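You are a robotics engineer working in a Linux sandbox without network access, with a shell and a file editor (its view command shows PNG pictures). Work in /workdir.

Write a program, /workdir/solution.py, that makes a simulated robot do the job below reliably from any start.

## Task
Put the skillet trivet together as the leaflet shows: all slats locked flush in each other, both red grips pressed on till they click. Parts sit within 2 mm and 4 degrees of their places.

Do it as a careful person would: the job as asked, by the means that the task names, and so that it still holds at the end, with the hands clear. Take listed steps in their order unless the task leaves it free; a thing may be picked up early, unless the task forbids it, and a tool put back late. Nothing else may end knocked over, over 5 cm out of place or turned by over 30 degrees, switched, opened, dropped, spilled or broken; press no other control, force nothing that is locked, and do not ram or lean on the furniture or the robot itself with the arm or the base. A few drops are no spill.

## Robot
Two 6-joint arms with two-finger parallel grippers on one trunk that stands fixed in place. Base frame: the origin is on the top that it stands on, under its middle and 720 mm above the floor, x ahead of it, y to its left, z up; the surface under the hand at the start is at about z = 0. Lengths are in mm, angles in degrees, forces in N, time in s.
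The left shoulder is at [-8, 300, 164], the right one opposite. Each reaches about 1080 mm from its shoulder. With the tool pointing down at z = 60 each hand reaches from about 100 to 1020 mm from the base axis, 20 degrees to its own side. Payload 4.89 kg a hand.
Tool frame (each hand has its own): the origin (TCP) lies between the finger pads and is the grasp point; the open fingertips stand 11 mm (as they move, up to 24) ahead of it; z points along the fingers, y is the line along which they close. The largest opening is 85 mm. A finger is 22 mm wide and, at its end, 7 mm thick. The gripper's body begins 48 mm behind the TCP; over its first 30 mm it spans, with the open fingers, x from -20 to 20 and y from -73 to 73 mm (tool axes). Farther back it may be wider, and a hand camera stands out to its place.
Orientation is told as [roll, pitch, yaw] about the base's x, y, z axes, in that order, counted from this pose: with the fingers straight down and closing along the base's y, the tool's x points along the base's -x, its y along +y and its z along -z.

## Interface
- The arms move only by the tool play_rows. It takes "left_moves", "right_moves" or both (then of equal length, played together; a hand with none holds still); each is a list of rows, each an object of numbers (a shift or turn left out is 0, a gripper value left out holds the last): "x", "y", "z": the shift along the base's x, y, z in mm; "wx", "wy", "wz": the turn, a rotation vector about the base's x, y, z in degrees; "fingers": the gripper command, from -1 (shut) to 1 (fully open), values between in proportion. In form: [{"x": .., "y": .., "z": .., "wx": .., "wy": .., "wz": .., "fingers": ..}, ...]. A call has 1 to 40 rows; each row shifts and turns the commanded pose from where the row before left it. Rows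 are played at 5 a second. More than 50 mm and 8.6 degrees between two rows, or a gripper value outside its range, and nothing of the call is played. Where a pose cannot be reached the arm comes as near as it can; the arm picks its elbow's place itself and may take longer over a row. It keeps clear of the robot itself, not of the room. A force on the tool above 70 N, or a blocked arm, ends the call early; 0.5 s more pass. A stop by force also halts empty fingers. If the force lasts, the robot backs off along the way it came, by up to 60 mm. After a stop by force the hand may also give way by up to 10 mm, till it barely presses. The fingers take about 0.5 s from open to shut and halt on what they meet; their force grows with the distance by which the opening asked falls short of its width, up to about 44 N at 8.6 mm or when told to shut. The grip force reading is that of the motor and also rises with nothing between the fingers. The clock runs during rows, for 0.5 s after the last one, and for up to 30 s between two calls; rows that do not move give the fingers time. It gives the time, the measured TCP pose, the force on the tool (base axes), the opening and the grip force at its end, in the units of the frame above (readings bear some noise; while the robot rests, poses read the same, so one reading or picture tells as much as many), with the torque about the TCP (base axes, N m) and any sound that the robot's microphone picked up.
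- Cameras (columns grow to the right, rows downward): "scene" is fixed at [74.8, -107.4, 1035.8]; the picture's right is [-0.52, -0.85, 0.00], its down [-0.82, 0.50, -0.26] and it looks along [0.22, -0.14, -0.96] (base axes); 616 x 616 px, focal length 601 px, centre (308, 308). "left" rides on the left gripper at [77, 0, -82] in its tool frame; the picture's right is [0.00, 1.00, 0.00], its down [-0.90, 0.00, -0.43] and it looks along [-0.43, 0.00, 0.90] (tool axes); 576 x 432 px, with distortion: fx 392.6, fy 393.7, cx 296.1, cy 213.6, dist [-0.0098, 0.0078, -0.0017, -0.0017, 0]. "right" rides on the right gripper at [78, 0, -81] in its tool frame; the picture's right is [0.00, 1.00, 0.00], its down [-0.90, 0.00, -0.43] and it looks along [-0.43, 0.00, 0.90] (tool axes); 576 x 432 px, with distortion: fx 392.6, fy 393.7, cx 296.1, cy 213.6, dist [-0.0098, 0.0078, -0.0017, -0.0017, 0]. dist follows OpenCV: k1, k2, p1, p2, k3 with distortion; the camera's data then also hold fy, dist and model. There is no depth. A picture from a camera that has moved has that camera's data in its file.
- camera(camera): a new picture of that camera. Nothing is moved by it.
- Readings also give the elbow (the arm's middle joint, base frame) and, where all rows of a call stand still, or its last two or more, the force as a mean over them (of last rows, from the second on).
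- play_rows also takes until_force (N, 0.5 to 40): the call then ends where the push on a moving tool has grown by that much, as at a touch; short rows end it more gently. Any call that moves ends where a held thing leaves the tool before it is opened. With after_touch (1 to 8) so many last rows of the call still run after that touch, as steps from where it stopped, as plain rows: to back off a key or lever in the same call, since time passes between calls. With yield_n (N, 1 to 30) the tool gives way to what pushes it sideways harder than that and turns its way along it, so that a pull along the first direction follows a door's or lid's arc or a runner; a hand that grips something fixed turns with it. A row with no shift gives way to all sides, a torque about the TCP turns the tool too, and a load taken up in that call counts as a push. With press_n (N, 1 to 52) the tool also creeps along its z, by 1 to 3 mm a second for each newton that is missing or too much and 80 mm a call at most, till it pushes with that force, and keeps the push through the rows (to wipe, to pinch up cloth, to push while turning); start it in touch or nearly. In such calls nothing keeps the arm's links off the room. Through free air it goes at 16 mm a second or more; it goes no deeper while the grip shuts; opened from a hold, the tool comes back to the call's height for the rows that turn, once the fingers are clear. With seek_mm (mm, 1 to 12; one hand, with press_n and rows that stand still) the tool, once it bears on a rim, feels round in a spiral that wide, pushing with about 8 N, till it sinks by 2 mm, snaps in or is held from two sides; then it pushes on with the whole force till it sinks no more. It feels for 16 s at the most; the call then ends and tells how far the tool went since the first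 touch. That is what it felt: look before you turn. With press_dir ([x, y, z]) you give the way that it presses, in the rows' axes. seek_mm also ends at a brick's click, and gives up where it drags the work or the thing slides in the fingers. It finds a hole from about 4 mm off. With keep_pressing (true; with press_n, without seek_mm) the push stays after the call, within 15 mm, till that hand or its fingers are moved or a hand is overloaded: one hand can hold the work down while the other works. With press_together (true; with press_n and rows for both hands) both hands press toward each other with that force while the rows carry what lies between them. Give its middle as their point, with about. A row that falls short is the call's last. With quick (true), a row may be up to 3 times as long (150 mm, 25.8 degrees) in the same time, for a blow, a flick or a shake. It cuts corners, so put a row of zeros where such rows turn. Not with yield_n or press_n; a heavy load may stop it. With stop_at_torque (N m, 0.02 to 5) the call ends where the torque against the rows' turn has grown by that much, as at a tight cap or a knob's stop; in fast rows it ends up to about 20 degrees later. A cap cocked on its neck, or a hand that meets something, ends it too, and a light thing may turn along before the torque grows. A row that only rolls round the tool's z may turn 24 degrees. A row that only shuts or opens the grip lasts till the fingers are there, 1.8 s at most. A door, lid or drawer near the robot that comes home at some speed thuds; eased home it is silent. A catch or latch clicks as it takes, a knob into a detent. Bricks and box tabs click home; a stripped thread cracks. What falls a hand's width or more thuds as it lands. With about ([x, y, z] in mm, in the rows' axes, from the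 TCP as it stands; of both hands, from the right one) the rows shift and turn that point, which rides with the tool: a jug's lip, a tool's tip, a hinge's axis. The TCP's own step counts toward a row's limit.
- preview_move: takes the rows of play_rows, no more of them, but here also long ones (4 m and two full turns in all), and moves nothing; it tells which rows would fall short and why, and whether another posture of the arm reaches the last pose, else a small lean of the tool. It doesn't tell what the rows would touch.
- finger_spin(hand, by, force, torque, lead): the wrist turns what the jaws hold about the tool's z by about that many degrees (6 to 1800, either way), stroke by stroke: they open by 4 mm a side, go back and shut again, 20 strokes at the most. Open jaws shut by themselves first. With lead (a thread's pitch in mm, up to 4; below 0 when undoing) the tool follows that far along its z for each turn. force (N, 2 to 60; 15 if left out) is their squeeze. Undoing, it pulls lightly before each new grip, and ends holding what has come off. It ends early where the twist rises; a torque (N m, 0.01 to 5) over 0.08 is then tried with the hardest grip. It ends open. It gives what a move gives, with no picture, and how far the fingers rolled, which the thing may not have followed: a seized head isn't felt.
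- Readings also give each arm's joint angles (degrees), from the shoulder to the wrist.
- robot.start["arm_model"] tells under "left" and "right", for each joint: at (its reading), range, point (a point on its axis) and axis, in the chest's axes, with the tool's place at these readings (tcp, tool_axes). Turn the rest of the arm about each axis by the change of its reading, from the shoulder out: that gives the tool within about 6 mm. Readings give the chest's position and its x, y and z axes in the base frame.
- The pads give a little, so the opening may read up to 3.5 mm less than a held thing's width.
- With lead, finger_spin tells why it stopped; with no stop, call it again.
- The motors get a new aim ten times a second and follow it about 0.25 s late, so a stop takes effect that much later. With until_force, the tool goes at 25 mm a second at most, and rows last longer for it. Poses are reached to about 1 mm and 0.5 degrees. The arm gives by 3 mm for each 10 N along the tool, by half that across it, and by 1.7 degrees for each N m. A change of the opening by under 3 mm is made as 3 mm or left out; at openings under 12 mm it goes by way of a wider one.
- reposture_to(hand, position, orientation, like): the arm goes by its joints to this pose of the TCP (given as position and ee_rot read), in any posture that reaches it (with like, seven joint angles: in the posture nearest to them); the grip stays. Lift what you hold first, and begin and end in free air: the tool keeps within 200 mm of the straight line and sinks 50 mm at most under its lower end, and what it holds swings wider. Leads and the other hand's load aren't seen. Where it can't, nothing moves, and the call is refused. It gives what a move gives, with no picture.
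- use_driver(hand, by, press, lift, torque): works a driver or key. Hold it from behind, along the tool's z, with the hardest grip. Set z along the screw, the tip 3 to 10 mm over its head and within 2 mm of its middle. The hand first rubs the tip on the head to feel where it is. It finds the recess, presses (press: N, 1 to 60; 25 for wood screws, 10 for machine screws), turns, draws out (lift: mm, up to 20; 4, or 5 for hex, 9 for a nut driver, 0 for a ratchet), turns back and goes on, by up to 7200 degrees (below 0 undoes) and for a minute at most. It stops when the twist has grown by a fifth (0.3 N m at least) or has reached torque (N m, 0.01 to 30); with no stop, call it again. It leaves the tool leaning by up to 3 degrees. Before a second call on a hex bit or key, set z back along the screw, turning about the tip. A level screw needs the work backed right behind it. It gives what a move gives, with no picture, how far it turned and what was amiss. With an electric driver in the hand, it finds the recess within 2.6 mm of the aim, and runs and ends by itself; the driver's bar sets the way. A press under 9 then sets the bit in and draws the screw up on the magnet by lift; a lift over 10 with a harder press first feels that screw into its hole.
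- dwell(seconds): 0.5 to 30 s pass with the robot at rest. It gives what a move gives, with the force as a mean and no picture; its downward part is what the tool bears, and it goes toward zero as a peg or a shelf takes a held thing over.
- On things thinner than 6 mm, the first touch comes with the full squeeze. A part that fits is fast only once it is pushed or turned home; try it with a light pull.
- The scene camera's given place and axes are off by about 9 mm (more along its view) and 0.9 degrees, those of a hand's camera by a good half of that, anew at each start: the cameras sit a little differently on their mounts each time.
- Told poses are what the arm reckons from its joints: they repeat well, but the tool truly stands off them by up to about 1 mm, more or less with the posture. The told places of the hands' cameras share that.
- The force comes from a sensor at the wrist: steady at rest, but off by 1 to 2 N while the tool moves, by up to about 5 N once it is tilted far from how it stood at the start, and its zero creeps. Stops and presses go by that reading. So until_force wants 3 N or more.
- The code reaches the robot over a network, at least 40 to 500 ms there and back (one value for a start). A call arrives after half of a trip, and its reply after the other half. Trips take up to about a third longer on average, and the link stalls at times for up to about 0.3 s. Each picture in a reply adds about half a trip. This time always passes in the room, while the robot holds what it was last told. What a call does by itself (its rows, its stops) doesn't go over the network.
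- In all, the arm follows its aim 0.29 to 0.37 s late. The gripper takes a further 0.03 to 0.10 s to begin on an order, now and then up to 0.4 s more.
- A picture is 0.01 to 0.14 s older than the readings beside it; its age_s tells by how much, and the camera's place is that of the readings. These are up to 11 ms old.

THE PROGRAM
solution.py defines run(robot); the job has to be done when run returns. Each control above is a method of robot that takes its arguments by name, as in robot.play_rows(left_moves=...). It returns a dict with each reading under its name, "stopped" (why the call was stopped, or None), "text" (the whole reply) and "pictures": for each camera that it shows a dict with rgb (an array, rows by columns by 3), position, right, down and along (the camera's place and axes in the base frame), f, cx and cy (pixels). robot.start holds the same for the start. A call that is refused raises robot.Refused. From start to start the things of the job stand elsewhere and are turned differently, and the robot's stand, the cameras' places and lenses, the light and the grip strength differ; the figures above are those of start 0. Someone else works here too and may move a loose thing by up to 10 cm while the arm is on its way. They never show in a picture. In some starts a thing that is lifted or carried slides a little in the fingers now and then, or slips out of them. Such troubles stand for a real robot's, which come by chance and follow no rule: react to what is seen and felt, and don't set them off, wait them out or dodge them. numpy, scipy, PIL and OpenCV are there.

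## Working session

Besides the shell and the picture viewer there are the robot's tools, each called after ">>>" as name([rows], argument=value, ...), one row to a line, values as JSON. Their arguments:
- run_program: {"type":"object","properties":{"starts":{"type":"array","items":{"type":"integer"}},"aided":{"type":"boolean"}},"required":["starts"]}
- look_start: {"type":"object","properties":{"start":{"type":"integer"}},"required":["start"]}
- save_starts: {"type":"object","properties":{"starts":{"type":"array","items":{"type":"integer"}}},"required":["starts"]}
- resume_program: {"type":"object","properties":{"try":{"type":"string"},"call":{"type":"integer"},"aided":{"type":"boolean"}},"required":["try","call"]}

Start 0 reads:
clock: 0.0
left_position: [560.8, -19.1, 310.8]
left_ee_rot: [0.0, 0.0, 0.0]
left_ft_force: [0.0, 0.0, 0.0]
left_ft_torque: [0.0, 0.0, 0.0]
left_finger_gap: 85.2
left_gripper_force: 0.0
left_joint angles: [29.7, 22.3, 0.0, 68.4, 90.7, 90.0, 29.7]
left_elbow: [196.0, 334.2, 557.0]
right_position: [417.5, -453.6, 277.1]
right_ee_rot: [0.0, 0.1, 0.0]
right_ft_force: [0.0, 0.0, 0.0]
right_ft_torque: [0.0, 0.0, 0.0]
right_finger_gap: 85.2
right_gripper_force: 0.2
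right_joint angles: [-27.2, -21.6, 0.0, 117.4, 95.7, 90.1, -27.2]
right_elbow: [-76.0, -342.2, 559.0]
chest position: [0.0, -0.0, 163.9]
chest axes: [[1.0, 0.0004, 0.0], [-0.0004, 1.0, 0.0], [0.0, 0.0, 1.0]]
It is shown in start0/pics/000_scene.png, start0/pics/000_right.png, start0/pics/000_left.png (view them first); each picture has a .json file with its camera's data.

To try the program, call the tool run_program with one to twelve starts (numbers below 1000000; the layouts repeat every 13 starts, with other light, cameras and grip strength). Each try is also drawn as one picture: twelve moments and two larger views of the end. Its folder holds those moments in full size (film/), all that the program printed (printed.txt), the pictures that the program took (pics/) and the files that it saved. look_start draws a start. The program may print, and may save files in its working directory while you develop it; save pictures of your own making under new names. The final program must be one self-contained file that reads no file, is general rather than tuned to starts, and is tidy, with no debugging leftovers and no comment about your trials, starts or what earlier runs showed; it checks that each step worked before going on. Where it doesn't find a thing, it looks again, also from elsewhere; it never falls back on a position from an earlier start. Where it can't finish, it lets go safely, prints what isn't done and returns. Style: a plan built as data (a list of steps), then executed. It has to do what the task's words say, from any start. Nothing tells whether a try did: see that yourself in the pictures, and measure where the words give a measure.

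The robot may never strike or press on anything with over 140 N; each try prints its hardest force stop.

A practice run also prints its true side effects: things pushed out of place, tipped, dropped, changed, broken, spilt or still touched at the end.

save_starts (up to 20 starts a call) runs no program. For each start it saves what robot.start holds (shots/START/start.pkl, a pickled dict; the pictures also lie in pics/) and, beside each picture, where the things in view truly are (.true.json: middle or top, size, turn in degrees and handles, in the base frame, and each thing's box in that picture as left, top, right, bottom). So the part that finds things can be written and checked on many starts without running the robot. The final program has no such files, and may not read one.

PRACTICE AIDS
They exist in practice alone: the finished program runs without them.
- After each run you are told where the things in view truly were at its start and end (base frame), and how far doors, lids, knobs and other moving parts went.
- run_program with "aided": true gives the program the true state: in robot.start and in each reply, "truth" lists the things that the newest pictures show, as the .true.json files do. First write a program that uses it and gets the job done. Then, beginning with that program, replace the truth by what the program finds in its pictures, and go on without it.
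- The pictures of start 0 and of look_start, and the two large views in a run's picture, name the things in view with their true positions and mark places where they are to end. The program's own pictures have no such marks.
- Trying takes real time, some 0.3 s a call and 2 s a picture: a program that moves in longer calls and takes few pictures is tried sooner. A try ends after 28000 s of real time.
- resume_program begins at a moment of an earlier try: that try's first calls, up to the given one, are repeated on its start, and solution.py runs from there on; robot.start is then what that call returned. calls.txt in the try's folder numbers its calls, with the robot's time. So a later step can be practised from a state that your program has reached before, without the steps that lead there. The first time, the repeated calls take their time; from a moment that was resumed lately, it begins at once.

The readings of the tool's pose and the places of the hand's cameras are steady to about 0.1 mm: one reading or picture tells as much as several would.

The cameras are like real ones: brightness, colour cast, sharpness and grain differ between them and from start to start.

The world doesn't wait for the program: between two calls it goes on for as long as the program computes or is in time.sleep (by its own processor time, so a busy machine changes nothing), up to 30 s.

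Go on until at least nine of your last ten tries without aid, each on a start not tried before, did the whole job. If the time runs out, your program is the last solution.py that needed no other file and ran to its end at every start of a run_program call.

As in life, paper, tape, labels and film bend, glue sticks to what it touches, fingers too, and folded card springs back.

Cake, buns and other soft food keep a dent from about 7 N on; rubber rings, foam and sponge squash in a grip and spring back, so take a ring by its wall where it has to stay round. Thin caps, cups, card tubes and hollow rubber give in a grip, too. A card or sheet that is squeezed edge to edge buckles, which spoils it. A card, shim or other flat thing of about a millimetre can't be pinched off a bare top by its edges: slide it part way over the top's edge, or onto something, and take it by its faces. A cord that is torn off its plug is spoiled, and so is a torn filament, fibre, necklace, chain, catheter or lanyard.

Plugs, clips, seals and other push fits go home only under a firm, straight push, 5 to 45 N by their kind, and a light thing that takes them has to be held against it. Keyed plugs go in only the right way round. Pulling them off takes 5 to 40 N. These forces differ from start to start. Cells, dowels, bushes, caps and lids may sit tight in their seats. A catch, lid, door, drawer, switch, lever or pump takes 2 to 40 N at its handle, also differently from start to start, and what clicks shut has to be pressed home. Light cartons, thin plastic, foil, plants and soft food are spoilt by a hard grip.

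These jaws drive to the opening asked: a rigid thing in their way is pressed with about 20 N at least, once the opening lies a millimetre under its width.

```bash
cd /workdir; ls -laR . | head -50; cat start0/pics/*.json; nproc; free -g; python3 -c "import cv2, scipy, numpy; print(cv2.__version__, scipy.__version__, numpy.__version__)"
```

```text
.:
total 16
drwxr-xr-x  4 agent agent 4096 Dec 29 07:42 .
drwxr-xr-x 22 root  root  4096 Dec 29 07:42 ..
drwxr-xr-x  2 agent agent 4096 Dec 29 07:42 pics
drwxr-xr-x  3 agent agent 4096 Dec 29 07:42 start0

./pics:
total 8
drwxr-xr-x 2 agent agent 4096 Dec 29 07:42 .
drwxr-xr-x 4 agent agent 4096 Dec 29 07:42 ..

./start0:
total 12
drwxr-xr-x 3 agent agent 4096 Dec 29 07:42 .
drwxr-xr-x 4 agent agent 4096 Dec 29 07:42 ..
drwxr-xr-x 2 agent agent 4096 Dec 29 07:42 pics

./start0/pics:
total 1256
drwxr-xr-x 2 agent agent   4096 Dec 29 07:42 .
drwxr-xr-x 3 agent agent   4096 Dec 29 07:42 ..
-rw-r--r-- 1 agent agent    272 Jan  1  1970 000_left.json
-rw-r--r-- 1 agent agent 353934 Jan  1  1970 000_left.png
-rw-r--r-- 1 agent agent    273 Jan  1  1970 000_right.json
-rw-r--r-- 1 agent agent 285243 Jan  1  1970 000_right.png
-rw-r--r-- 1 agent agent    195 Jan  1  1970 000_scene.json
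-rw-r--r-- 1 agent agent 621995 Jan  1  1970 000_scene.png
{"position": [485.2, -18.6, 391.2], "right": [-0.0014, 1.0, -0.0002], "down": [0.9024, 0.0013, 0.4309], "along": [0.4309, 0.0004, -0.9024], "f": 392.6, "cx": 296.1, "cy": 213.6, "fy": 393.7, "dist": [-0.0098, 0.0078, -0.0017, -0.0017, 0], "model": "radial", "age_s": 0.11}{"position": [340.8, -453.5, 358.3], "right": [-0.0002, 1.0, -0.0013], "down": [0.9035, 0.0008, 0.4286], "along": [0.4286, -0.001, -0.9035], "f": 392.6, "cx": 296.1, "cy": 213.6, "fy": 393.7, "dist": [-0.0098, 0.0078, -0.0017, -0.0017, 0], "model": "radial", "age_s": 0.11}{"position": [74.8, -107.4, 1035.8], "right": [-0.5192, -0.8546, 0.0], "down": [-0.8247, 0.5011, -0.2621], "along": [0.224, -0.1361, -0.965], "f": 601.0, "cx": 308.0, "cy": 308.0, "age_s": 0.093}2
               total        used        free      shared  buff/cache   available
Mem:               3           0           3           0           0           3
Swap:              0           0           0
4.12.0 1.16.1 2.3.5
```

View /workdir/start0/pics/000_scene.png

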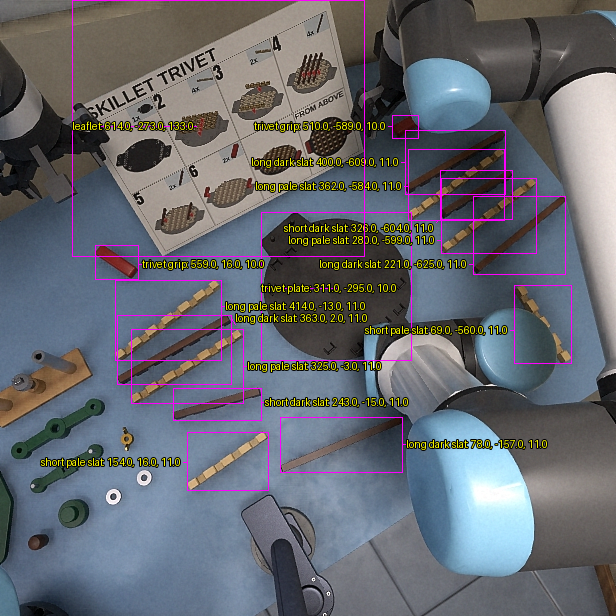

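View /workdir/start0/pics/000_right.png

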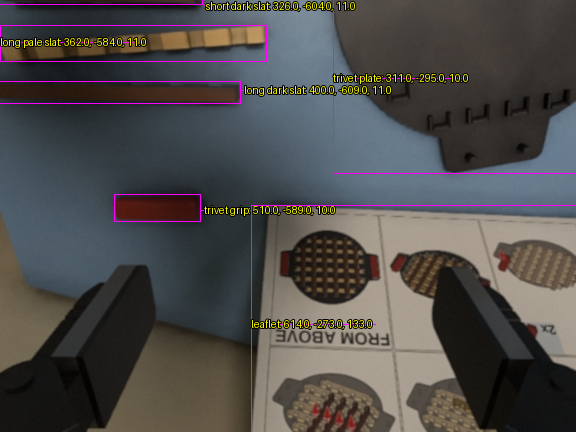

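View /workdir/start0/pics/000_left.png

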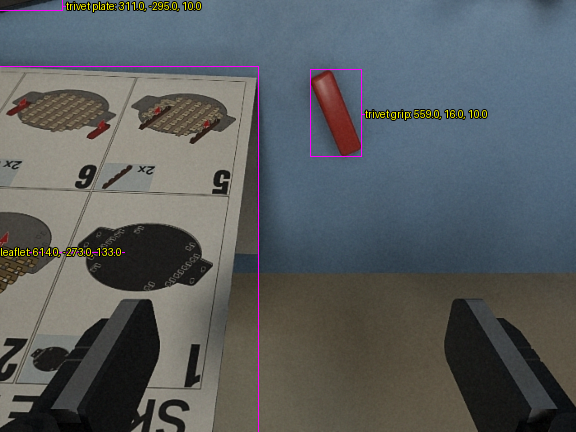

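>>> save_starts(starts=[0,1,2,3,4,5,6,7,8,9,10,11,12])

```text
shots/0: start.pkl, pics/000_scene.true.json, pics/000_right.true.json, pics/000_left.true.json
shots/1: start.pkl, pics/000_scene.true.json, pics/000_right.true.json, pics/000_left.true.json
shots/2: start.pkl, pics/000_scene.true.json, pics/000_right.true.json, pics/000_left.true.json
shots/3: start.pkl, pics/000_scene.true.json, pics/000_right.true.json, pics/000_left.true.json
shots/4: start.pkl, pics/000_scene.true.json, pics/000_right.true.json, pics/000_left.true.json
shots/5: start.pkl, pics/000_scene.true.json, pics/000_right.true.json, pics/000_left.true.json
shots/6: start.pkl, pics/000_scene.true.json, pics/000_right.true.json, pics/000_left.true.json
shots/7: start.pkl, pics/000_scene.true.json, pics/000_right.true.json, pics/000_left.true.json
shots/8: start.pkl, pics/000_scene.true.json, pics/000_right.true.json, pics/000_left.true.json
shots/9: start.pkl, pics/000_scene.true.json, pics/000_right.true.json, pics/000_left.true.json
shots/10: start.pkl, pics/000_scene.true.json, pics/000_right.true.json, pics/000_left.true.json
shots/11: start.pkl, pics/000_scene.true.json, pics/000_right.true.json, pics/000_left.true.json
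shots/12: start.pkl, pics/000_scene.true.json, pics/000_right.true.json, pics/000_left.true.json
```

>>> look_start(start=1)

```text
clock: 0.0
left_position: [474.7, -3.7, 292.2]
left_ee_rot: [0.0, 0.0, 0.0]
left_ft_force: [0.0, 0.0, 0.0]
left_ft_torque: [0.0, 0.0, 0.0]
left_finger_gap: 85.3
left_gripper_force: 0.1
left_joint angles: [32.6, 12.0, 0.0, 84.7, 96.7, 90.0, 32.6]
left_elbow: [130.0, 366.9, 579.9]
right_position: [309.8, -772.4, 267.4]
right_ee_rot: [-0.2, 0.0, 0.1]
right_ft_force: [0.0, 0.0, 0.0]
right_ft_torque: [0.0, 0.0, 0.0]
right_finger_gap: 85.3
right_gripper_force: 0.1
right_joint angles: [-72.8, -10.2, 0.0, 111.0, 101.0, 90.0, -72.9]
right_elbow: [44.9, -345.8, 582.0]
chest position: [0.0, -0.0, 164.1]
chest axes: [[1.0, 0.0004, 0.0], [-0.0004, 1.0, 0.0], [0.0, 0.0, 1.0]]
head pan, tilt: [-34.1, 63.4]
pictures: runs/002_start1/pics/000_scene.png, runs/002_start1/pics/000_right.png, runs/002_start1/pics/000_left.png
```

```bash
cd /workdir; ls shots/0/pics; cat shots/0/pics/000_scene.true.json; python3 -c "
import pickle
s=pickle.load(open('shots/0/start.pkl','rb'))
for k,v in s.items():
    if k=='pictures':
        for c,p in v.items(): print(c,{a:(b if a!='rgb' else b.shape) for a,b in p.items()})
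    else: print(k,v)
"
```

```text
000_left.json
000_left.png
000_left.true.json
000_right.json
000_right.png
000_right.true.json
000_scene.json
000_scene.png
000_scene.true.json
{"time_s": 0.0, "things": [{"name": "trivet plate", "centre": [311.0, -295.0, 10.0], "size": [316.0, 260.0, 19.0], "yaw": 11.0, "tilt": 0, "foot_top_z": [0.0, 19.0], "box": [261, 212, 411, 360]}, {"name": "short pale slat", "centre": [154.0, 16.0, 11.0], "size": [148.0, 12.0, 22.0], "yaw": -87.0, "tilt": 0, "foot_top_z": [0.0, 22.0], "box": [187, 432, 268, 490]}, {"name": "short dark slat", "centre": [326.0, -604.0, 11.0], "size": [148.0, 12.0, 22.0], "yaw": -90.0, "tilt": 0, "foot_top_z": [0.0, 22.0], "box": [440, 170, 512, 219]}, {"name": "long pale slat", "centre": [280.0, -599.0, 11.0], "size": [212.0, 12.0, 22.0], "yaw": -84.0, "tilt": 0, "foot_top_z": [0.0, 22.0], "box": [441, 178, 536, 253]}, {"name": "long dark slat", "centre": [78.0, -157.0, 11.0], "size": [212.0, 12.0, 22.0], "yaw": -100.0, "tilt": 0, "foot_top_z": [0.0, 22.0], "box": [280, 417, 402, 472]}, {"name": "long pale slat", "centre": [325.0, -3.0, 11.0], "size": [212.0, 12.0, 22.0], "yaw": -89.0, "tilt": 0, "foot_top_z": [0.0, 22.0], "box": [131, 329, 243, 403]}, {"name": "long dark slat", "centre": [221.0, -625.0, 11.0], "size": [212.0, 12.0, 22.0], "yaw": -83.0, "tilt": 0, "foot_top_z": [0.0, 22.0], "box": [473, 196, 565, 274]}, {"name": "long pale slat", "centre": [362.0, -584.0, 11.0], "size": [212.0, 12.0, 22.0], "yaw": -86.0, "tilt": 0, "foot_top_z": [0.0, 22.0], "box": [408, 149, 504, 220]}, {"name": "long dark slat", "centre": [363.0, 2.0, 11.0], "size": [212.0, 12.0, 22.0], "yaw": -91.0, "tilt": 0, "foot_top_z": [0.0, 22.0], "box": [117, 315, 231, 384]}, {"name": "long pale slat", "centre": [414.0, -13.0, 11.0], "size":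 [212.0, 12.0, 22.0], "yaw": -84.0, "tilt": 0, "foot_top_z": [0.0, 22.0], "box": [115, 280, 221, 360]}, {"name": "long dark slat", "centre": [400.0, -609.0, 11.0], "size": [212.0, 12.0, 22.0], "yaw": -90.0, "tilt": 0, "foot_top_z": [0.0, 22.0], "box": [405, 130, 505, 194]}, {"name": "short pale slat", "centre": [69.0, -560.0, 11.0], "size": [148.0, 12.0, 22.0], "yaw": -3.0, "tilt": 0, "foot_top_z": [0.0, 22.0], "box": [514, 285, 571, 363]}, {"name": "short dark slat", "centre": [243.0, -15.0, 11.0], "size": [148.0, 12.0, 22.0], "yaw": -105.0, "tilt": 0, "foot_top_z": [0.0, 22.0], "box": [173, 388, 261, 420]}, {"name": "trivet grip", "centre": [559.0, 16.0, 10.0], "size": [22.0, 80.0, 20.0], "yaw": 114.0, "tilt": 0, "foot_top_z": [0.0, 20.0], "box": [95, 245, 138, 279]}, {"name": "trivet grip", "centre": [510.0, -589.0, 10.0], "size": [22.0, 80.0, 20.0], "yaw": 180.0, "tilt": 0, "foot_top_z": [0.0, 20.0], "box": [392, 115, 418, 138]}, {"name": "leaflet", "centre": [614.0, -273.0, 133.0], "size": [420.0, 193.0, 265.0], "yaw": -92.0, "tilt": 0, "foot_top_z": [0.0, 265.0], "box": [72, 0, 364, 256]}]}stopped None
text clock: 0.0
left_position: [560.8, -19.1, 310.8]
left_ee_rot: [0.0, 0.0, 0.0]
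left_ft_force: [0.0, 0.0, 0.0]
left_ft_torque: [0.0, 0.0, 0.0]
left_finger_gap: 85.2
left_gripper_force: 0.0
left_joint angles: [29.7, 22.3, 0.0, 68.4, 90.7, 90.0, 29.7]
left_elbow: [196.0, 334.2, 557.0]
right_position: [417.5, -453.6, 277.1]
right_ee_rot: [0.0, 0.1, 0.0]
right_ft_force: [0.0, 0.0, 0.0]
right_ft_torque: [0.0, 0.0, 0.0]
right_finger_gap: 85.2
right_gripper_force: 0.2
right_joint angles: [-27.2, -21.6, 0.0, 117.4, 95.7, 90.1, -27.2]
right_elbow: [-76.0, -342.2, 559.0]
chest position: [0.0, -0.0, 163.9]
chest axes: [[1.0, 0.0004, 0.0], [-0.0004, 1.0, 0.0], [0.0, 0.0, 1.0]]
clock 0.0
left_position [560.8, -19.1, 310.8]
left_ee_rot [0.0, 0.0, 0.0]
left_ft_force [0.0, 0.0, 0.0]
left_ft_torque [0.0, 0.0, 0.0]
left_finger_gap 85.2
left_gripper_force 0.0
left_joint angles [29.7, 22.3, 0.0, 68.4, 90.7, 90.0, 29.7]
left_elbow [196.0, 334.2, 557.0]
right_position [417.5, -453.6, 277.1]
right_ee_rot [0.0, 0.1, 0.0]
right_ft_force [0.0, 0.0, 0.0]
right_ft_torque [0.0, 0.0, 0.0]
right_finger_gap 85.2
right_gripper_force 0.2
right_joint angles [-27.2, -21.6, 0.0, 117.4, 95.7, 90.1, -27.2]
right_elbow [-76.0, -342.2, 559.0]
chest position [0.0, -0.0, 163.9]
chest axes [[1.0, 0.0004, 0.0], [-0.0004, 1.0, 0.0], [0.0, 0.0, 1.0]]
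scene {'position': array([  74.8, -107.4, 1035.8]), 'right': array([-0.5192, -0.8546,  0.    ]), 'down': array([-0.8247,  0.5011, -0.2621]), 'along': array([ 0.224 , -0.1361, -0.965 ]), 'f': 601.0, 'cx': 308.0, 'cy': 308.0, 'age_s': 0.093, 'rgb': (616, 616, 3)}
right {'position': array([ 340.8, -453.5,  358.3]), 'right': array([-2.0e-04,  1.0e+00, -1.3e-03]), 'down': array([9.035e-01, 8.000e-04, 4.286e-01]), 'along': array([ 0.4286, -0.001 , -0.9035]), 'f': 392.6, 'cx': 296.1, 'cy': 213.6, 'fy': 393.7, 'dist': array([-0.0098,  0.0078, -0.0017, -0.0017,  0.    ]), 'model': 'radial', 'age_s': 0.11, 'rgb': (432, 576, 3)}
left {'position': array([485.2, -18.6, 391.2]), 'right': array([-1.4e-03,  1.0e+00, -2.0e-04]), 'down': array([0.9024, 0.0013, 0.4309]), 'along': array([ 4.309e-01,  4.000e-04, -9.024e-01]), 'f': 392.6, 'cx': 296.1, 'cy': 213.6, 'fy': 393.7, 'dist': array([-0.0098,  0.0078, -0.0017, -0.0017,  0.    ]), 'model': 'radial', 'age_s': 0.11, 'rgb': (432, 576, 3)}
arm_model {'left': {'at': [29.67, 22.26, 0.0, 68.41, 90.66, 90.03, 29.69], 'range': [[-170.0, 170.0], [-95.0, 112.0], [0.0, 0.0], [2.0, 164.0], [-66.0, 273.0], [-170.0, 170.0], [-175.0, 175.0]], 'point': [[60.0, 420.0, 0.0], [-8.3, 300.1, 0.0], [-8.3, 300.1, 0.0], [196.4, 334.2, 393.4], [537.0, 140.2, 388.8], [474.2, 29.9, 388.8], [561.1, -19.6, 288.8]], 'axis': [[0.0, 0.0, -1.0], [0.4949, 0.8689, 0.0], [0.0, 0.0, 0.0], [0.4949, 0.8689, 0.0], [-0.4949, -0.8689, 0.0], [0.8689, -0.4949, -0.0002], [-0.0001, -0.0006, 1.0]], 'slides': [False, False, False, False, False, False, False], 'tcp': [561.1, -19.5, 146.7], 'tool_axes': [[-1.0, -0.0004, -0.0001], [-0.0004, 1.0, 0.0006], [0.0001, 0.0006, -1.0]]}, 'right': {'at': [-27.25, -21.58, 0.0, 117.41, 95.73, 90.09, -27.21], 'range': [[-170.0, 170.0], [-95.0, 112.0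], [0.0, 0.0], [2.0, 164.0], [-66.0, 273.0], [-170.0, 170.0], [-175.0, 175.0]], 'point': [[60.0, -420.0, 0.0], [123.2, -297.3, 0.0], [123.2, -297.3, 0.0], [-75.8, -342.2, 395.2], [270.9, -520.8, 355.4], [329.1, -407.8, 355.4], [417.7, -453.7, 255.2]], 'axis': [[0.0, 0.0, 1.0], [0.4578, 0.889, 0.0], [0.0, 0.0, 0.0], [0.4578, 0.889, 0.0], [-0.4578, -0.889, 0.0], [-0.889, 0.4578, 0.0019], [-0.0024, -0.0005, -1.0]], 'slides': [False, False, False, False, False, False, False], 'tcp': [417.4, -453.7, 113.2], 'tool_axes': [[-1.0, 0.0007, 0.0024], [0.0007, 1.0, -0.0005], [-0.0024, -0.0005, -1.0]]}}
```

```bash
cd /workdir; python3 -c "
import cv2,numpy as np
ims=[cv2.imread(f'shots/{i}/pics/000_scene.png') for i in range(13)]
print([i.shape for i in ims])
cv2.imwrite('pics/m1.png',np.vstack([np.hstack(ims[1:4]),np.hstack(ims[4:7])]))
cv2.imwrite('pics/m2.png',np.vstack([np.hstack(ims[7:10]),np.hstack(ims[10:13])]))
cv2.imwrite('pics/leaf.png',cv2.resize(ims[0][0:260,60:380],None,fx=4,fy=4,interpolation=cv2.INTER_CUBIC))
"
```

```text
[(616, 616, 3), (616, 616, 3), (616, 616, 3), (616, 616, 3), (616, 616, 3), (616, 616, 3), (616, 616, 3), (616, 616, 3), (616, 616, 3), (616, 616, 3), (616, 616, 3), (616, 616, 3), (616, 616, 3)]
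```

View /workdir/pics/m1.png

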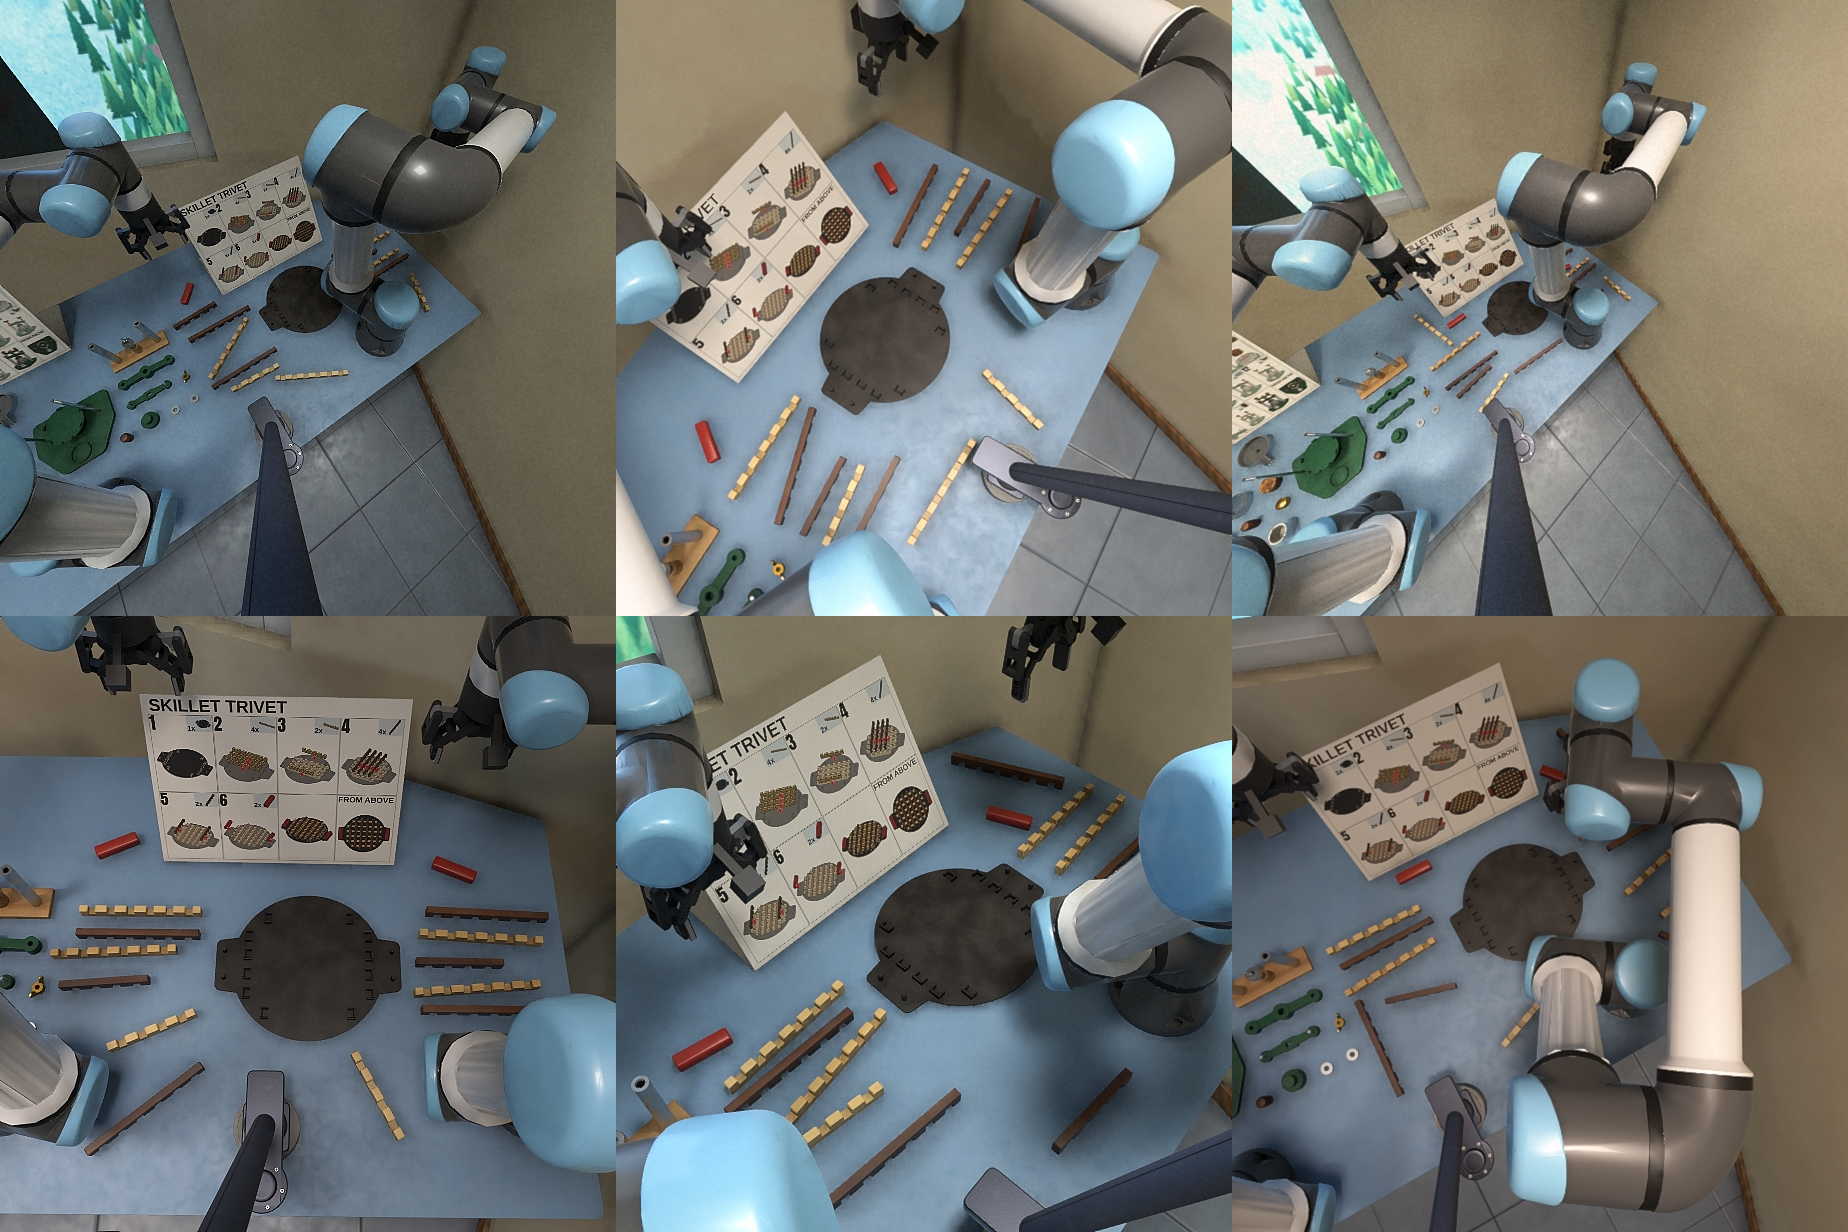

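View /workdir/pics/m2.png

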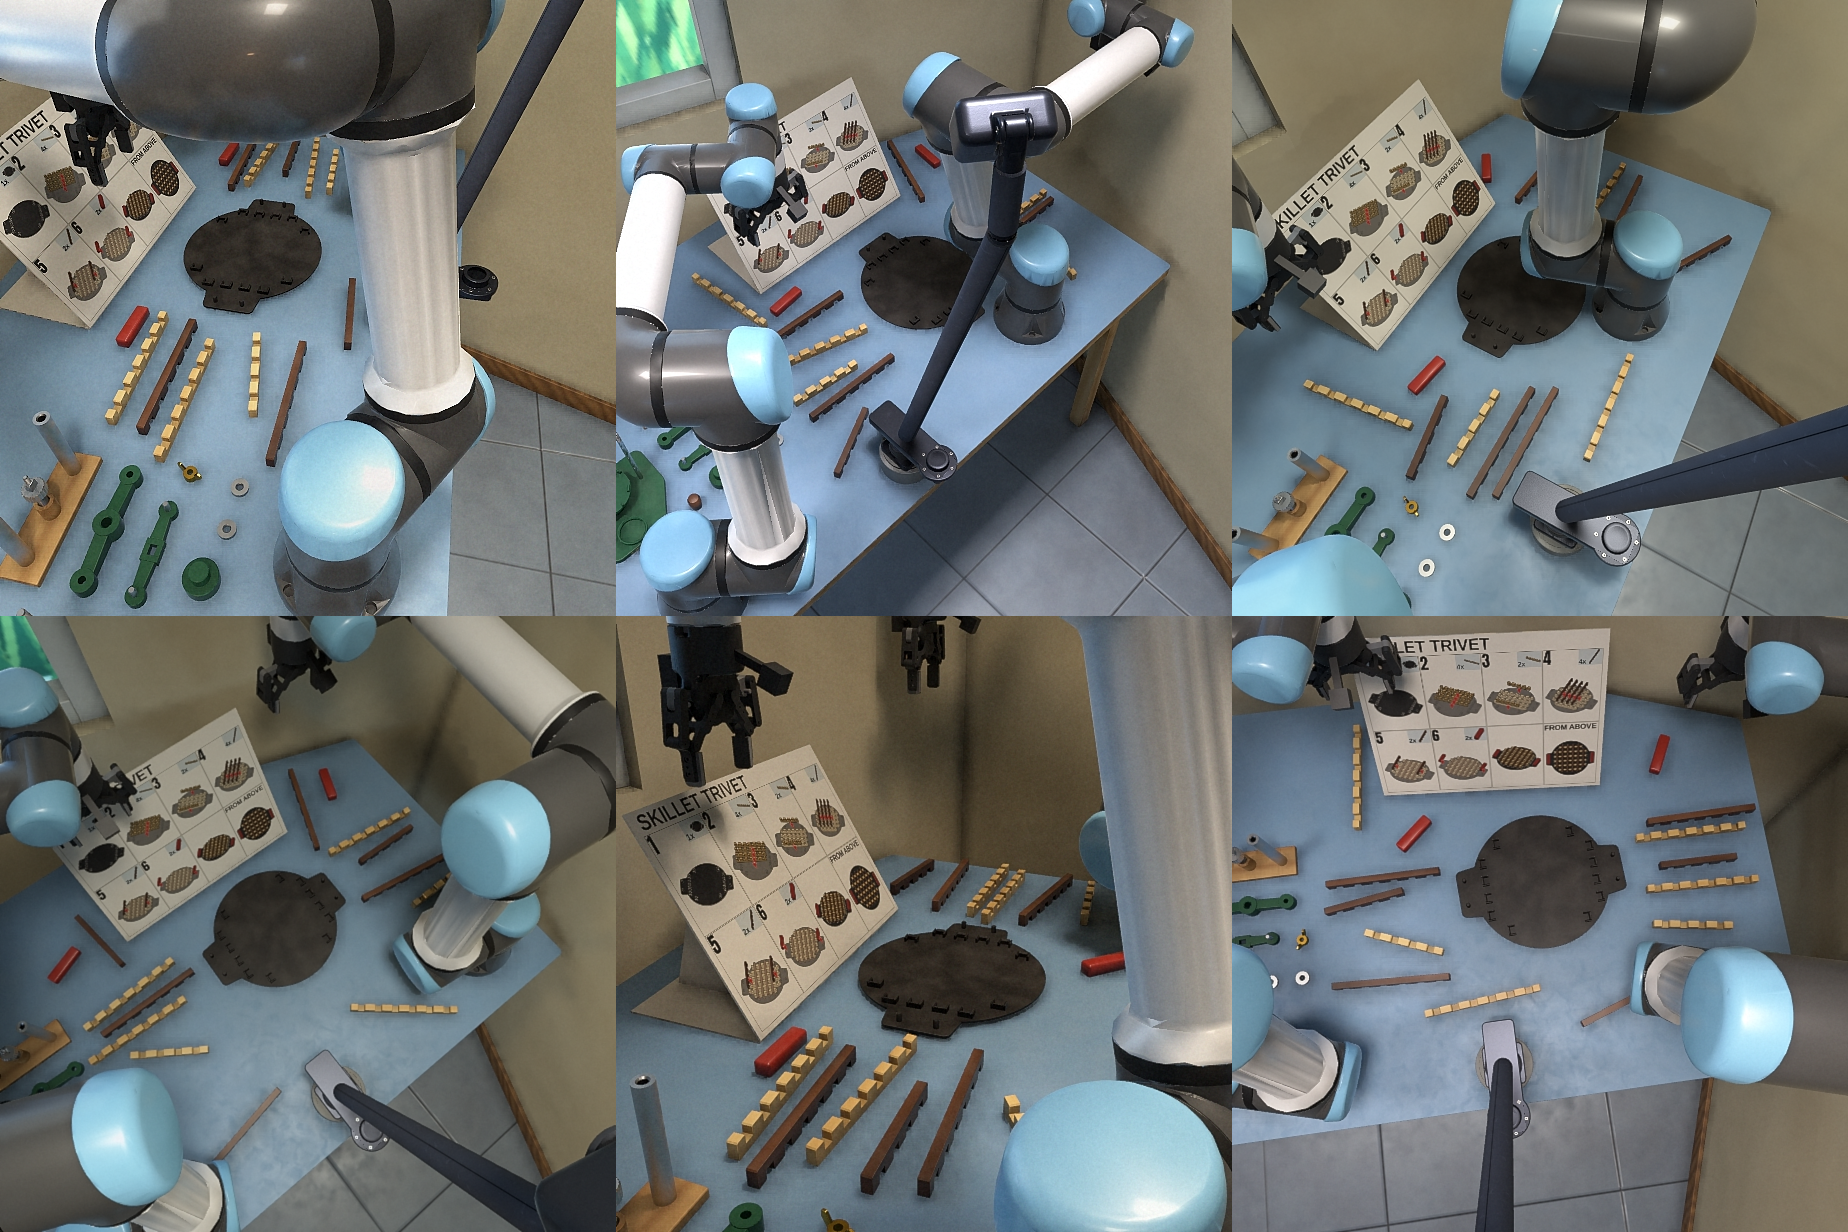

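View /workdir/pics/leaf.png

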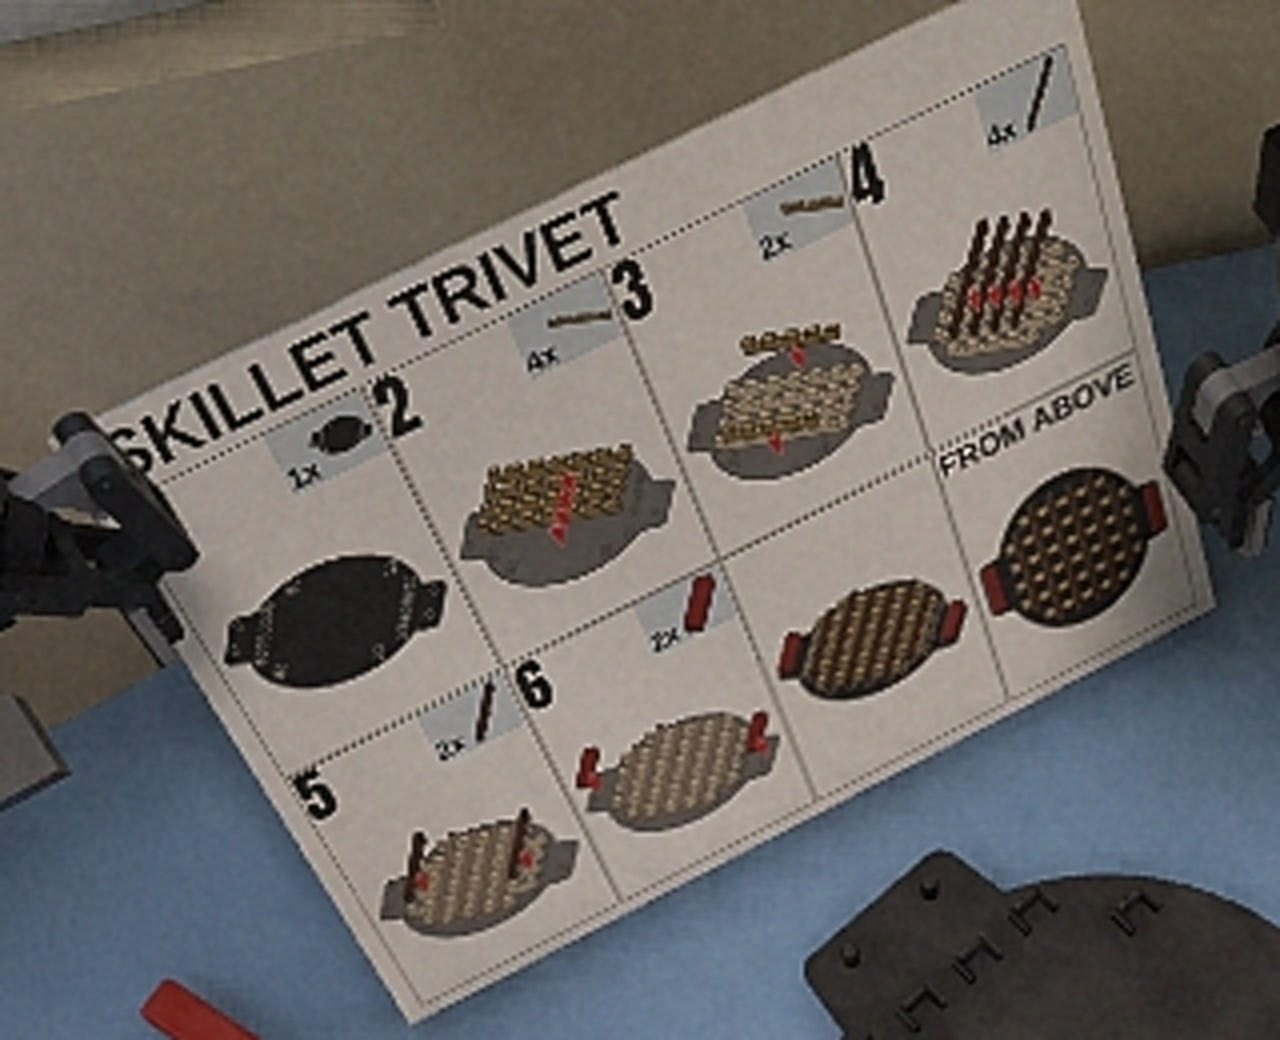

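```bash
cd /workdir; python3 -c "
import json,pickle,glob
for i in range(13):
    s=pickle.load(open(f'shots/{i}/start.pkl','rb'))
    th={}
    for f in glob.glob(f'shots/{i}/pics/*.true.json'):
        for t in json.load(open(f))['things']:
            th[(t['name'],tuple(t['centre']))]=t
    print('---',i,s['left_position'],s['right_position'],s['chest position'],s['scene']['position'],s['scene']['f'], s['left']['f'],s['right']['f'], s['arm_model']['left']['point'][0],s['arm_model']['right']['point'][0])
    print('; '.join(f\"{k[0].replace(' slat','').replace('trivet ','')} {int(t['centre'][0])},{int(t['centre'][1])},{int(t['centre'][2])}@{int(t['yaw'])}\"+(f' tilt{t[\"tilt\"]}' if t['tilt'] else '') for k,t in sorted(th.items())))
"
```

```text
Traceback (most recent call last):
  File "<string>", line 9, in <module>
    print('---',i,s['left_position'],s['right_position'],s['chest position'],s['scene']['position'],s['scene']['f'], s['left']['f'],s['right']['f'], s['arm_model']['left']['point'][0],s['arm_model']['right']['point'][0])
                                                                             ~^^^^^^^^^
KeyError: 'scene'
```

```bash
cd /workdir; python3 -c "
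import json,pickle,glob
for i in range(13):
    s=pickle.load(open(f'shots/{i}/start.pkl','rb'))
    th={}
    for f in glob.glob(f'shots/{i}/pics/*.true.json'):
        for t in json.load(open(f))['things']:
            th[(t['name'],tuple(t['centre']))]=t
    p=s['pictures']
    print('---',i,s['left_position'],s['right_position'],s['chest position'],p['scene']['position'],p['scene']['f'], p['left']['f'],p['right']['f'], s['arm_model']['left']['point'][0],s['arm_model']['right']['point'][0])
    print('; '.join(f\"{k[0].replace(' slat','').replace('trivet ','')} {int(t['centre'][0])},{int(t['centre'][1])},{int(t['centre'][2])}@{int(t['yaw'])}\"+(f' tilt{t[\"tilt\"]}' if t['tilt'] else '') for k,t in sorted(th.items())))
"
```

```text
--- 0 [560.8, -19.1, 310.8] [417.5, -453.6, 277.1] [0.0, -0.0, 163.9] [  74.8 -107.4 1035.8] 601.0 392.6 392.6 [60.0, 420.0, 0.0] [60.0, -420.0, 0.0]
leaflet 614,-273,133@-92; long dark 78,-157,11@-100; long dark 221,-625,11@-83; long dark 363,2,11@-91; long dark 400,-609,11@-90; long pale 280,-599,11@-84; long pale 325,-3,11@-89; long pale 362,-584,11@-86; long pale 414,-13,11@-84; short dark 243,-15,11@-105; short dark 326,-604,11@-90; short pale 69,-560,11@-3; short pale 154,16,11@-87; grip 510,-589,10@180; grip 559,16,10@114; plate 311,-295,10@11
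--- 1 [474.7, -3.7, 292.2] [309.8, -772.4, 267.4] [0.0, -0.0, 164.1] [-103.4  -38.4  832.3] 285.5 392.6 392.6 [60.0, 420.0, 0.0] [60.0, -420.0, 0.0]
long dark 197,-16,11@-90; long dark 236,-597,11@-89; long dark 369,-16,11@-90; long dark 391,-578,11@-87; long pale 68,-167,11@61; long pale 274,-583,11@91; long pale 281,-6,11@122; long pale 357,-611,11@-90; pillar 427,170,75@-90; short dark 313,-549,11@-86; short dark 440,38,11@-86; short pale 102,-629,11@157; short pale 154,-27,11@86; grip 491,-651,10@140; grip 534,28,10@50; plate 303,-297,10@-89
--- 2 [560.1, 27.9, 329.0] [530.3, -479.0, 267.6] [-0.1, -0.1, 164.2] [  98.5  108.8 1054.1] 550.7 392.6 392.6 [60.0, 420.0, 0.0] [60.0, -420.0, 0.0]
leaflet 608,-103,133@-95; long dark 184,183,11@-87; long dark 192,-432,11@-81; long dark 345,182,11@-73; long dark 429,-394,11@-84; long pale 90,87,11@-93; long pale 274,-419,11@-93; long pale 369,-418,11@-86; long pale 412,184,11@-90; short dark 271,202,11@-86; short dark 321,-450,11@-89; short pale 58,-123,11@-16; short pale 230,196,11@-84; grip 512,232,10@57; grip 522,-419,10@59; plate 332,-107,10@-93
--- 3 [385.6, -46.8, 336.7] [308.5, -782.0, 338.6] [-0.0, 0.2, 164.0] [-107.1  -49.2  835.7] 232.1 392.6 392.6 [60.0, 420.0, 0.0] [60.0, -420.0, 0.0]
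leaflet 575,-268,133@-91; long dark 101,-228,11@-97; long dark 226,-19,11@-93; long dark 240,-604,11@-90; long dark 392,-595,11@-98; long pale 283,-604,11@-90; long pale 326,-16,11@-90; long pale 460,4,11@-168; long pale 488,-626,11@-64; pillar 427,170,75@-90; short dark 187,-1,11@-87; short pale 90,-673,11@176; short pale 110,-30,11@-76; grip 325,-583,10@164; grip 432,-85,10@-1; plate 317,-310,10@-90
--- 4 [573.0, 175.4, 330.4] [484.0, -282.6, 300.4] [0.1, 0.1, 163.9] [ -68.6  -55.8 1031.6] 629.2 392.6 392.6 [60.0, 420.0, 0.0] [60.0, -420.0, 0.0]
leaflet 559,-6,133@-90; long dark 29,190,11@129; long dark 190,-354,11@-90; long dark 319,234,11@-90; long dark 363,-372,11@-93; long pale 227,-343,11@-85; long pale 286,271,11@-87; long pale 319,-358,11@-93; long pale 362,234,11@-90; short dark 231,281,11@-85; short dark 272,-317,11@-91; short pale 52,-170,11@28; short pale 151,193,11@-66; grip 450,-322,10@156; grip 493,292,10@26; plate 267,-60,10@-90
--- 5 [474.0, -14.9, 245.8] [380.9, -505.4, 338.6] [-0.1, 0.1, 164.0] [-51.7 216.  901.3] 728.6 392.6 392.6 [60.0, 420.0, 0.0] [60.0, -420.0, 0.0]
leaflet 615,-274,133@-93; long dark 192,3,11@-97; long dark 234,-632,11@-93; long dark 377,8,11@-94; long dark 512,-650,11@-159; long pale 306,-614,11@-87; long pale 327,-22,11@-86; long pale 369,-604,11@-90; long pale 412,-16,11@-90; pillar 427,170,75@-90; short dark 33,-197,11@85; short pale 274,30,11@-100; spindle 427,230,58@-90; grip 435,-555,10@109; grip 483,75,10@-15; plate 346,-309,10@-93
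--- 6 [560.3, -26.4, 329.2] [372.2, -464.6, 273.4] [0.0, -0.0, 164.0] [  87.7 -212.6 1089. ] 510.9 392.6 392.6 [60.0, 420.0, 0.0] [60.0, -420.0, 0.0]
leaflet 613,-248,133@-90; long dark 188,92,11@179; long dark 335,-635,11@-88; long dark 373,-15,11@-89; long dark 525,-589,11@-170; long pale 250,-613,11@-76; long pale 324,-1,11@-86; long pale 387,-591,11@-87; long pale 412,-4,11@-92; short dark 53,-571,11@32; short dark 245,-32,11@-106; short pale 96,-200,11@111; short pale 162,-626,11@-76; grip 486,-133,10@-1; grip 534,-515,10@129; plate 317,-310,10@-90
--- 7 [474.5, -1.0, 251.7] [457.6, -410.2, 258.4] [-0.0, 0.1, 164.1] [ 30.8 674.2 716.5] 577.5 392.6 392.6 [60.0, 420.0, 0.0] [60.0, -420.0, 0.0]
leaflet 604,-94,133@-95; long dark 170,204,11@-90; long dark 360,191,11@-91; long dark 412,-404,11@-90; long pale 256,-408,11@96; long pale 318,227,11@-91; long pale 371,-425,11@-96; long pale 412,184,11@-90; pillar 427,370,75@-90; short dark 107,14,11@96; short dark 312,-444,11@-89; short pale 209,-396,11@-86; short pale 230,166,11@103; grip 455,-428,10@176; grip 455,111,10@176; plate 312,-115,10@-91
--- 8 [385.9, -46.8, 313.6] [204.7, -788.4, 312.0] [0.1, 0.1, 164.0] [-531.   498.7 1446. ] 846.2 392.6 392.6 [60.0, 420.0, 0.0] [60.0, -420.0, 0.0]
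long dark 185,-32,11@-92; long dark 240,-604,11@-90; long dark 381,-66,11@-93; long dark 552,-532,11@-22; long pale 270,-611,11@-91; long pale 302,-47,11@-106; long pale 379,-611,11@-81; long pale 532,12,11@8; pillar 427,170,75@-90; short dark 96,51,11@-64; short dark 317,-551,11@-84; short pale 125,-588,11@162; short pale 230,0,11@-97; grip 445,-74,10@6; grip 551,-607,10@-96; plate 287,-320,10@-1
--- 9 [472.4, -49.3, 244.9] [314.8, -787.2, 324.7] [0.1, -0.1, 164.0] [-27.9 143.7 896. ] 529.3 392.6 392.6 [60.0, 420.0, 0.0] [60.0, -420.0, 0.0]
long dark 110,-88,11@89; long dark 147,-69,11@-90; long dark 167,-641,11@-87; long dark 383,-658,11@-93; long pale 12,-212,11@93; long pale 225,-658,11@-92; long pale 324,-641,11@-93; long pale 403,-4,11@-174; pillar 377,120,75@-90; short dark -25,-608,11@60; short dark 263,-15,11@-80; short pale 201,-66,11@-91; short pale 274,-618,11@-101; grip 328,-108,10@170; grip 501,-607,10@32; plate 271,-359,10@-90
--- 10 [557.1, 60.9, 322.6] [578.7, -350.5, 314.2] [-0.0, -0.0, 163.9] [8.0000e-01 8.8000e+01 1.1186e+03] 560.3 392.6 392.6 [60.0, 420.0, 0.0] [60.0, -420.0, 0.0]
leaflet 603,-60,133@-90; long dark 57,185,11@-80; long dark 259,-400,11@-99; long dark 369,184,11@-90; long dark 528,-333,11@159; long pale 44,-207,11@50; long pale 334,229,11@-92; long pale 391,-413,11@-97; long pale 406,204,11@-87; short dark 344,-421,11@-92; short dark 540,194,11@7; short pale 199,-445,11@-90; short pale 261,206,11@56; grip 540,277,10@21; grip 546,-418,10@69; plate 342,-112,10@-92
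--- 11 [558.6, 46.7, 308.5] [527.2, -506.9, 339.1] [-0.0, -0.1, 164.0] [ 41.6 738.3 504.4] 739.8 392.6 392.6 [60.0, 420.0, 0.0] [60.0, -420.0, 0.0]
leaflet 585,-87,133@-90; long dark 229,171,11@-86; long dark 266,-420,11@-100; long dark 372,217,11@-89; long dark 440,-423,11@-86; long pale 325,172,11@-95; long pale 337,-405,11@88; long pale 370,-424,11@-90; long pale 411,193,11@-87; short dark 272,218,11@-89; short dark 517,-431,11@-97; short pale 139,194,11@-54; short pale 199,-429,11@-85; grip 134,-219,10@-45; grip 450,138,10@-2; plate 333,-120,10@-88
--- 12 [581.5, 138.6, 294.1] [494.8, -395.1, 307.3] [0.1, 0.1, 164.0] [  31.6  -47.3 1147.2] 611.5 392.6 392.6 [60.0, 420.0, 0.0] [60.0, -420.0, 0.0]
leaflet 617,-47,133@-94; long dark 86,-246,11@109; long dark 173,186,11@-93; long dark 369,184,11@-90; long dark 415,-433,11@-89; long pale 116,25,11@96; long pale 280,-410,11@-92; long pale 384,-406,11@-90; long pale 578,217,11@175; short dark 325,-410,11@-91; short dark 328,223,11@98; short pale 205,-377,11@-99; short pale 242,157,11@-112; grip 449,119,10@-138; grip 551,-375,10@-115; plate 327,-109,10@-87
```

```bash
mkdir -p /workdir/dev && cd /workdir && cat > dev/base.py <<'EOF'
import numpy as np, cv2, pickle, os, sys, time
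from scipy.spatial.transform import Rotation as Rot
R0=np.diag([-1.,1,-1])
def rpy(r,p,y): return Rot.from_euler('xyz',[r,p,y],degrees=True).as_matrix()@R0
class Bot:
    def __init__(s,robot):
        s.r=robot; s.last=robot.start; s.n=0; s.log=[]
    def pose(s,h):
        return np.array(s.last[h+'_position'],float), rpy(*s.last[h+'_ee_rot'])
    def play(s,h,rows,**kw):
        for i in range(0,len(rows),40):
            s.last=s.r.play_rows(**{h+'_moves':rows[i:i+40]},**kw)
            if s.last['stopped']: print('STOP',s.last['stopped']); break
        return s.last
    def goto(s,h,p,R=None,step=45,fingers=None,**kw):
        p0,Ra=s.pose(h)
        R=Ra if R is None else R
        d=np.array(p,float)-p0; w=Rot.from_matrix(R@Ra.T).as_rotvec(degrees=True)
        n=int(max(1,np.ceil(np.linalg.norm(d)/step),np.ceil(np.linalg.norm(w)/8.3)))
        row=dict(zip(['x','y','z','wx','wy','wz'],[float(v) for v in np.r_[d,w]/n]))
        if fingers is not None: row['fingers']=fingers
        return s.play(h,[dict(row) for _ in range(n)],**kw)
    def shot(s,cam,name=None):
        r=s.r.camera(camera=cam)
        s.log.append((name,cam,{k:v for k,v in r.items()}))
        return r
    def save(s):
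        pickle.dump(s.log,open('log.pkl','wb'))
EOF
cat > dev/e1.py <<'EOF'
def run(robot):
    print(os.getcwd(), os.listdir('.'), os.path.exists('/workdir/dev'), os.cpu_count())
    b=Bot(robot)
    print(robot.start.get('truth'))
    h='right'
    r=b.goto(h,[400,-300,300],rpy(0,0,0)); print(r['text']); print(r.keys(), r['pictures'].keys())
    r=b.shot(h); print(r['text'], r.keys())
    b.goto(h,[280,-60,200],rpy(0,0,0)); b.shot(h)
    b.goto(h,[270,-60,120],rpy(0,0,0)); b.shot(h)
    b.goto(h,[270,-60,120],rpy(0,0,90)); b.shot(h)
    b.goto(h,[270,-130,50],rpy(0,0,0)); b.shot(h)
    b.goto(h,[270,-170,50],rpy(0,0,-90)); b.shot(h)
    b.goto(h,[270,-170,50],rpy(0,0,0)); b.shot(h)
    b.goto(h,[330,-340,50],rpy(0,0,0)); b.shot(h)
    b.goto(h,[330,-340,50],rpy(0,-25,0)); b.shot(h)
    b.goto(h,[400,-320,70],rpy(0,0,0)); b.shot(h)
    b.goto(h,[330,-100,230],rpy(0,-30,0)); b.shot(h)
    b.goto(h,[400,-10,200],rpy(0,-30,0)); b.shot(h)
    b.goto(h,[430,-100,220],rpy(0,-30,0)); b.shot(h)
    b.goto(h,[430,90,220],rpy(0,-30,0)); b.shot(h)
    b.shot('scene')
    b.save()
EOF
cat dev/base.py dev/e1.py > solution.py
```

```text
(no output)
```

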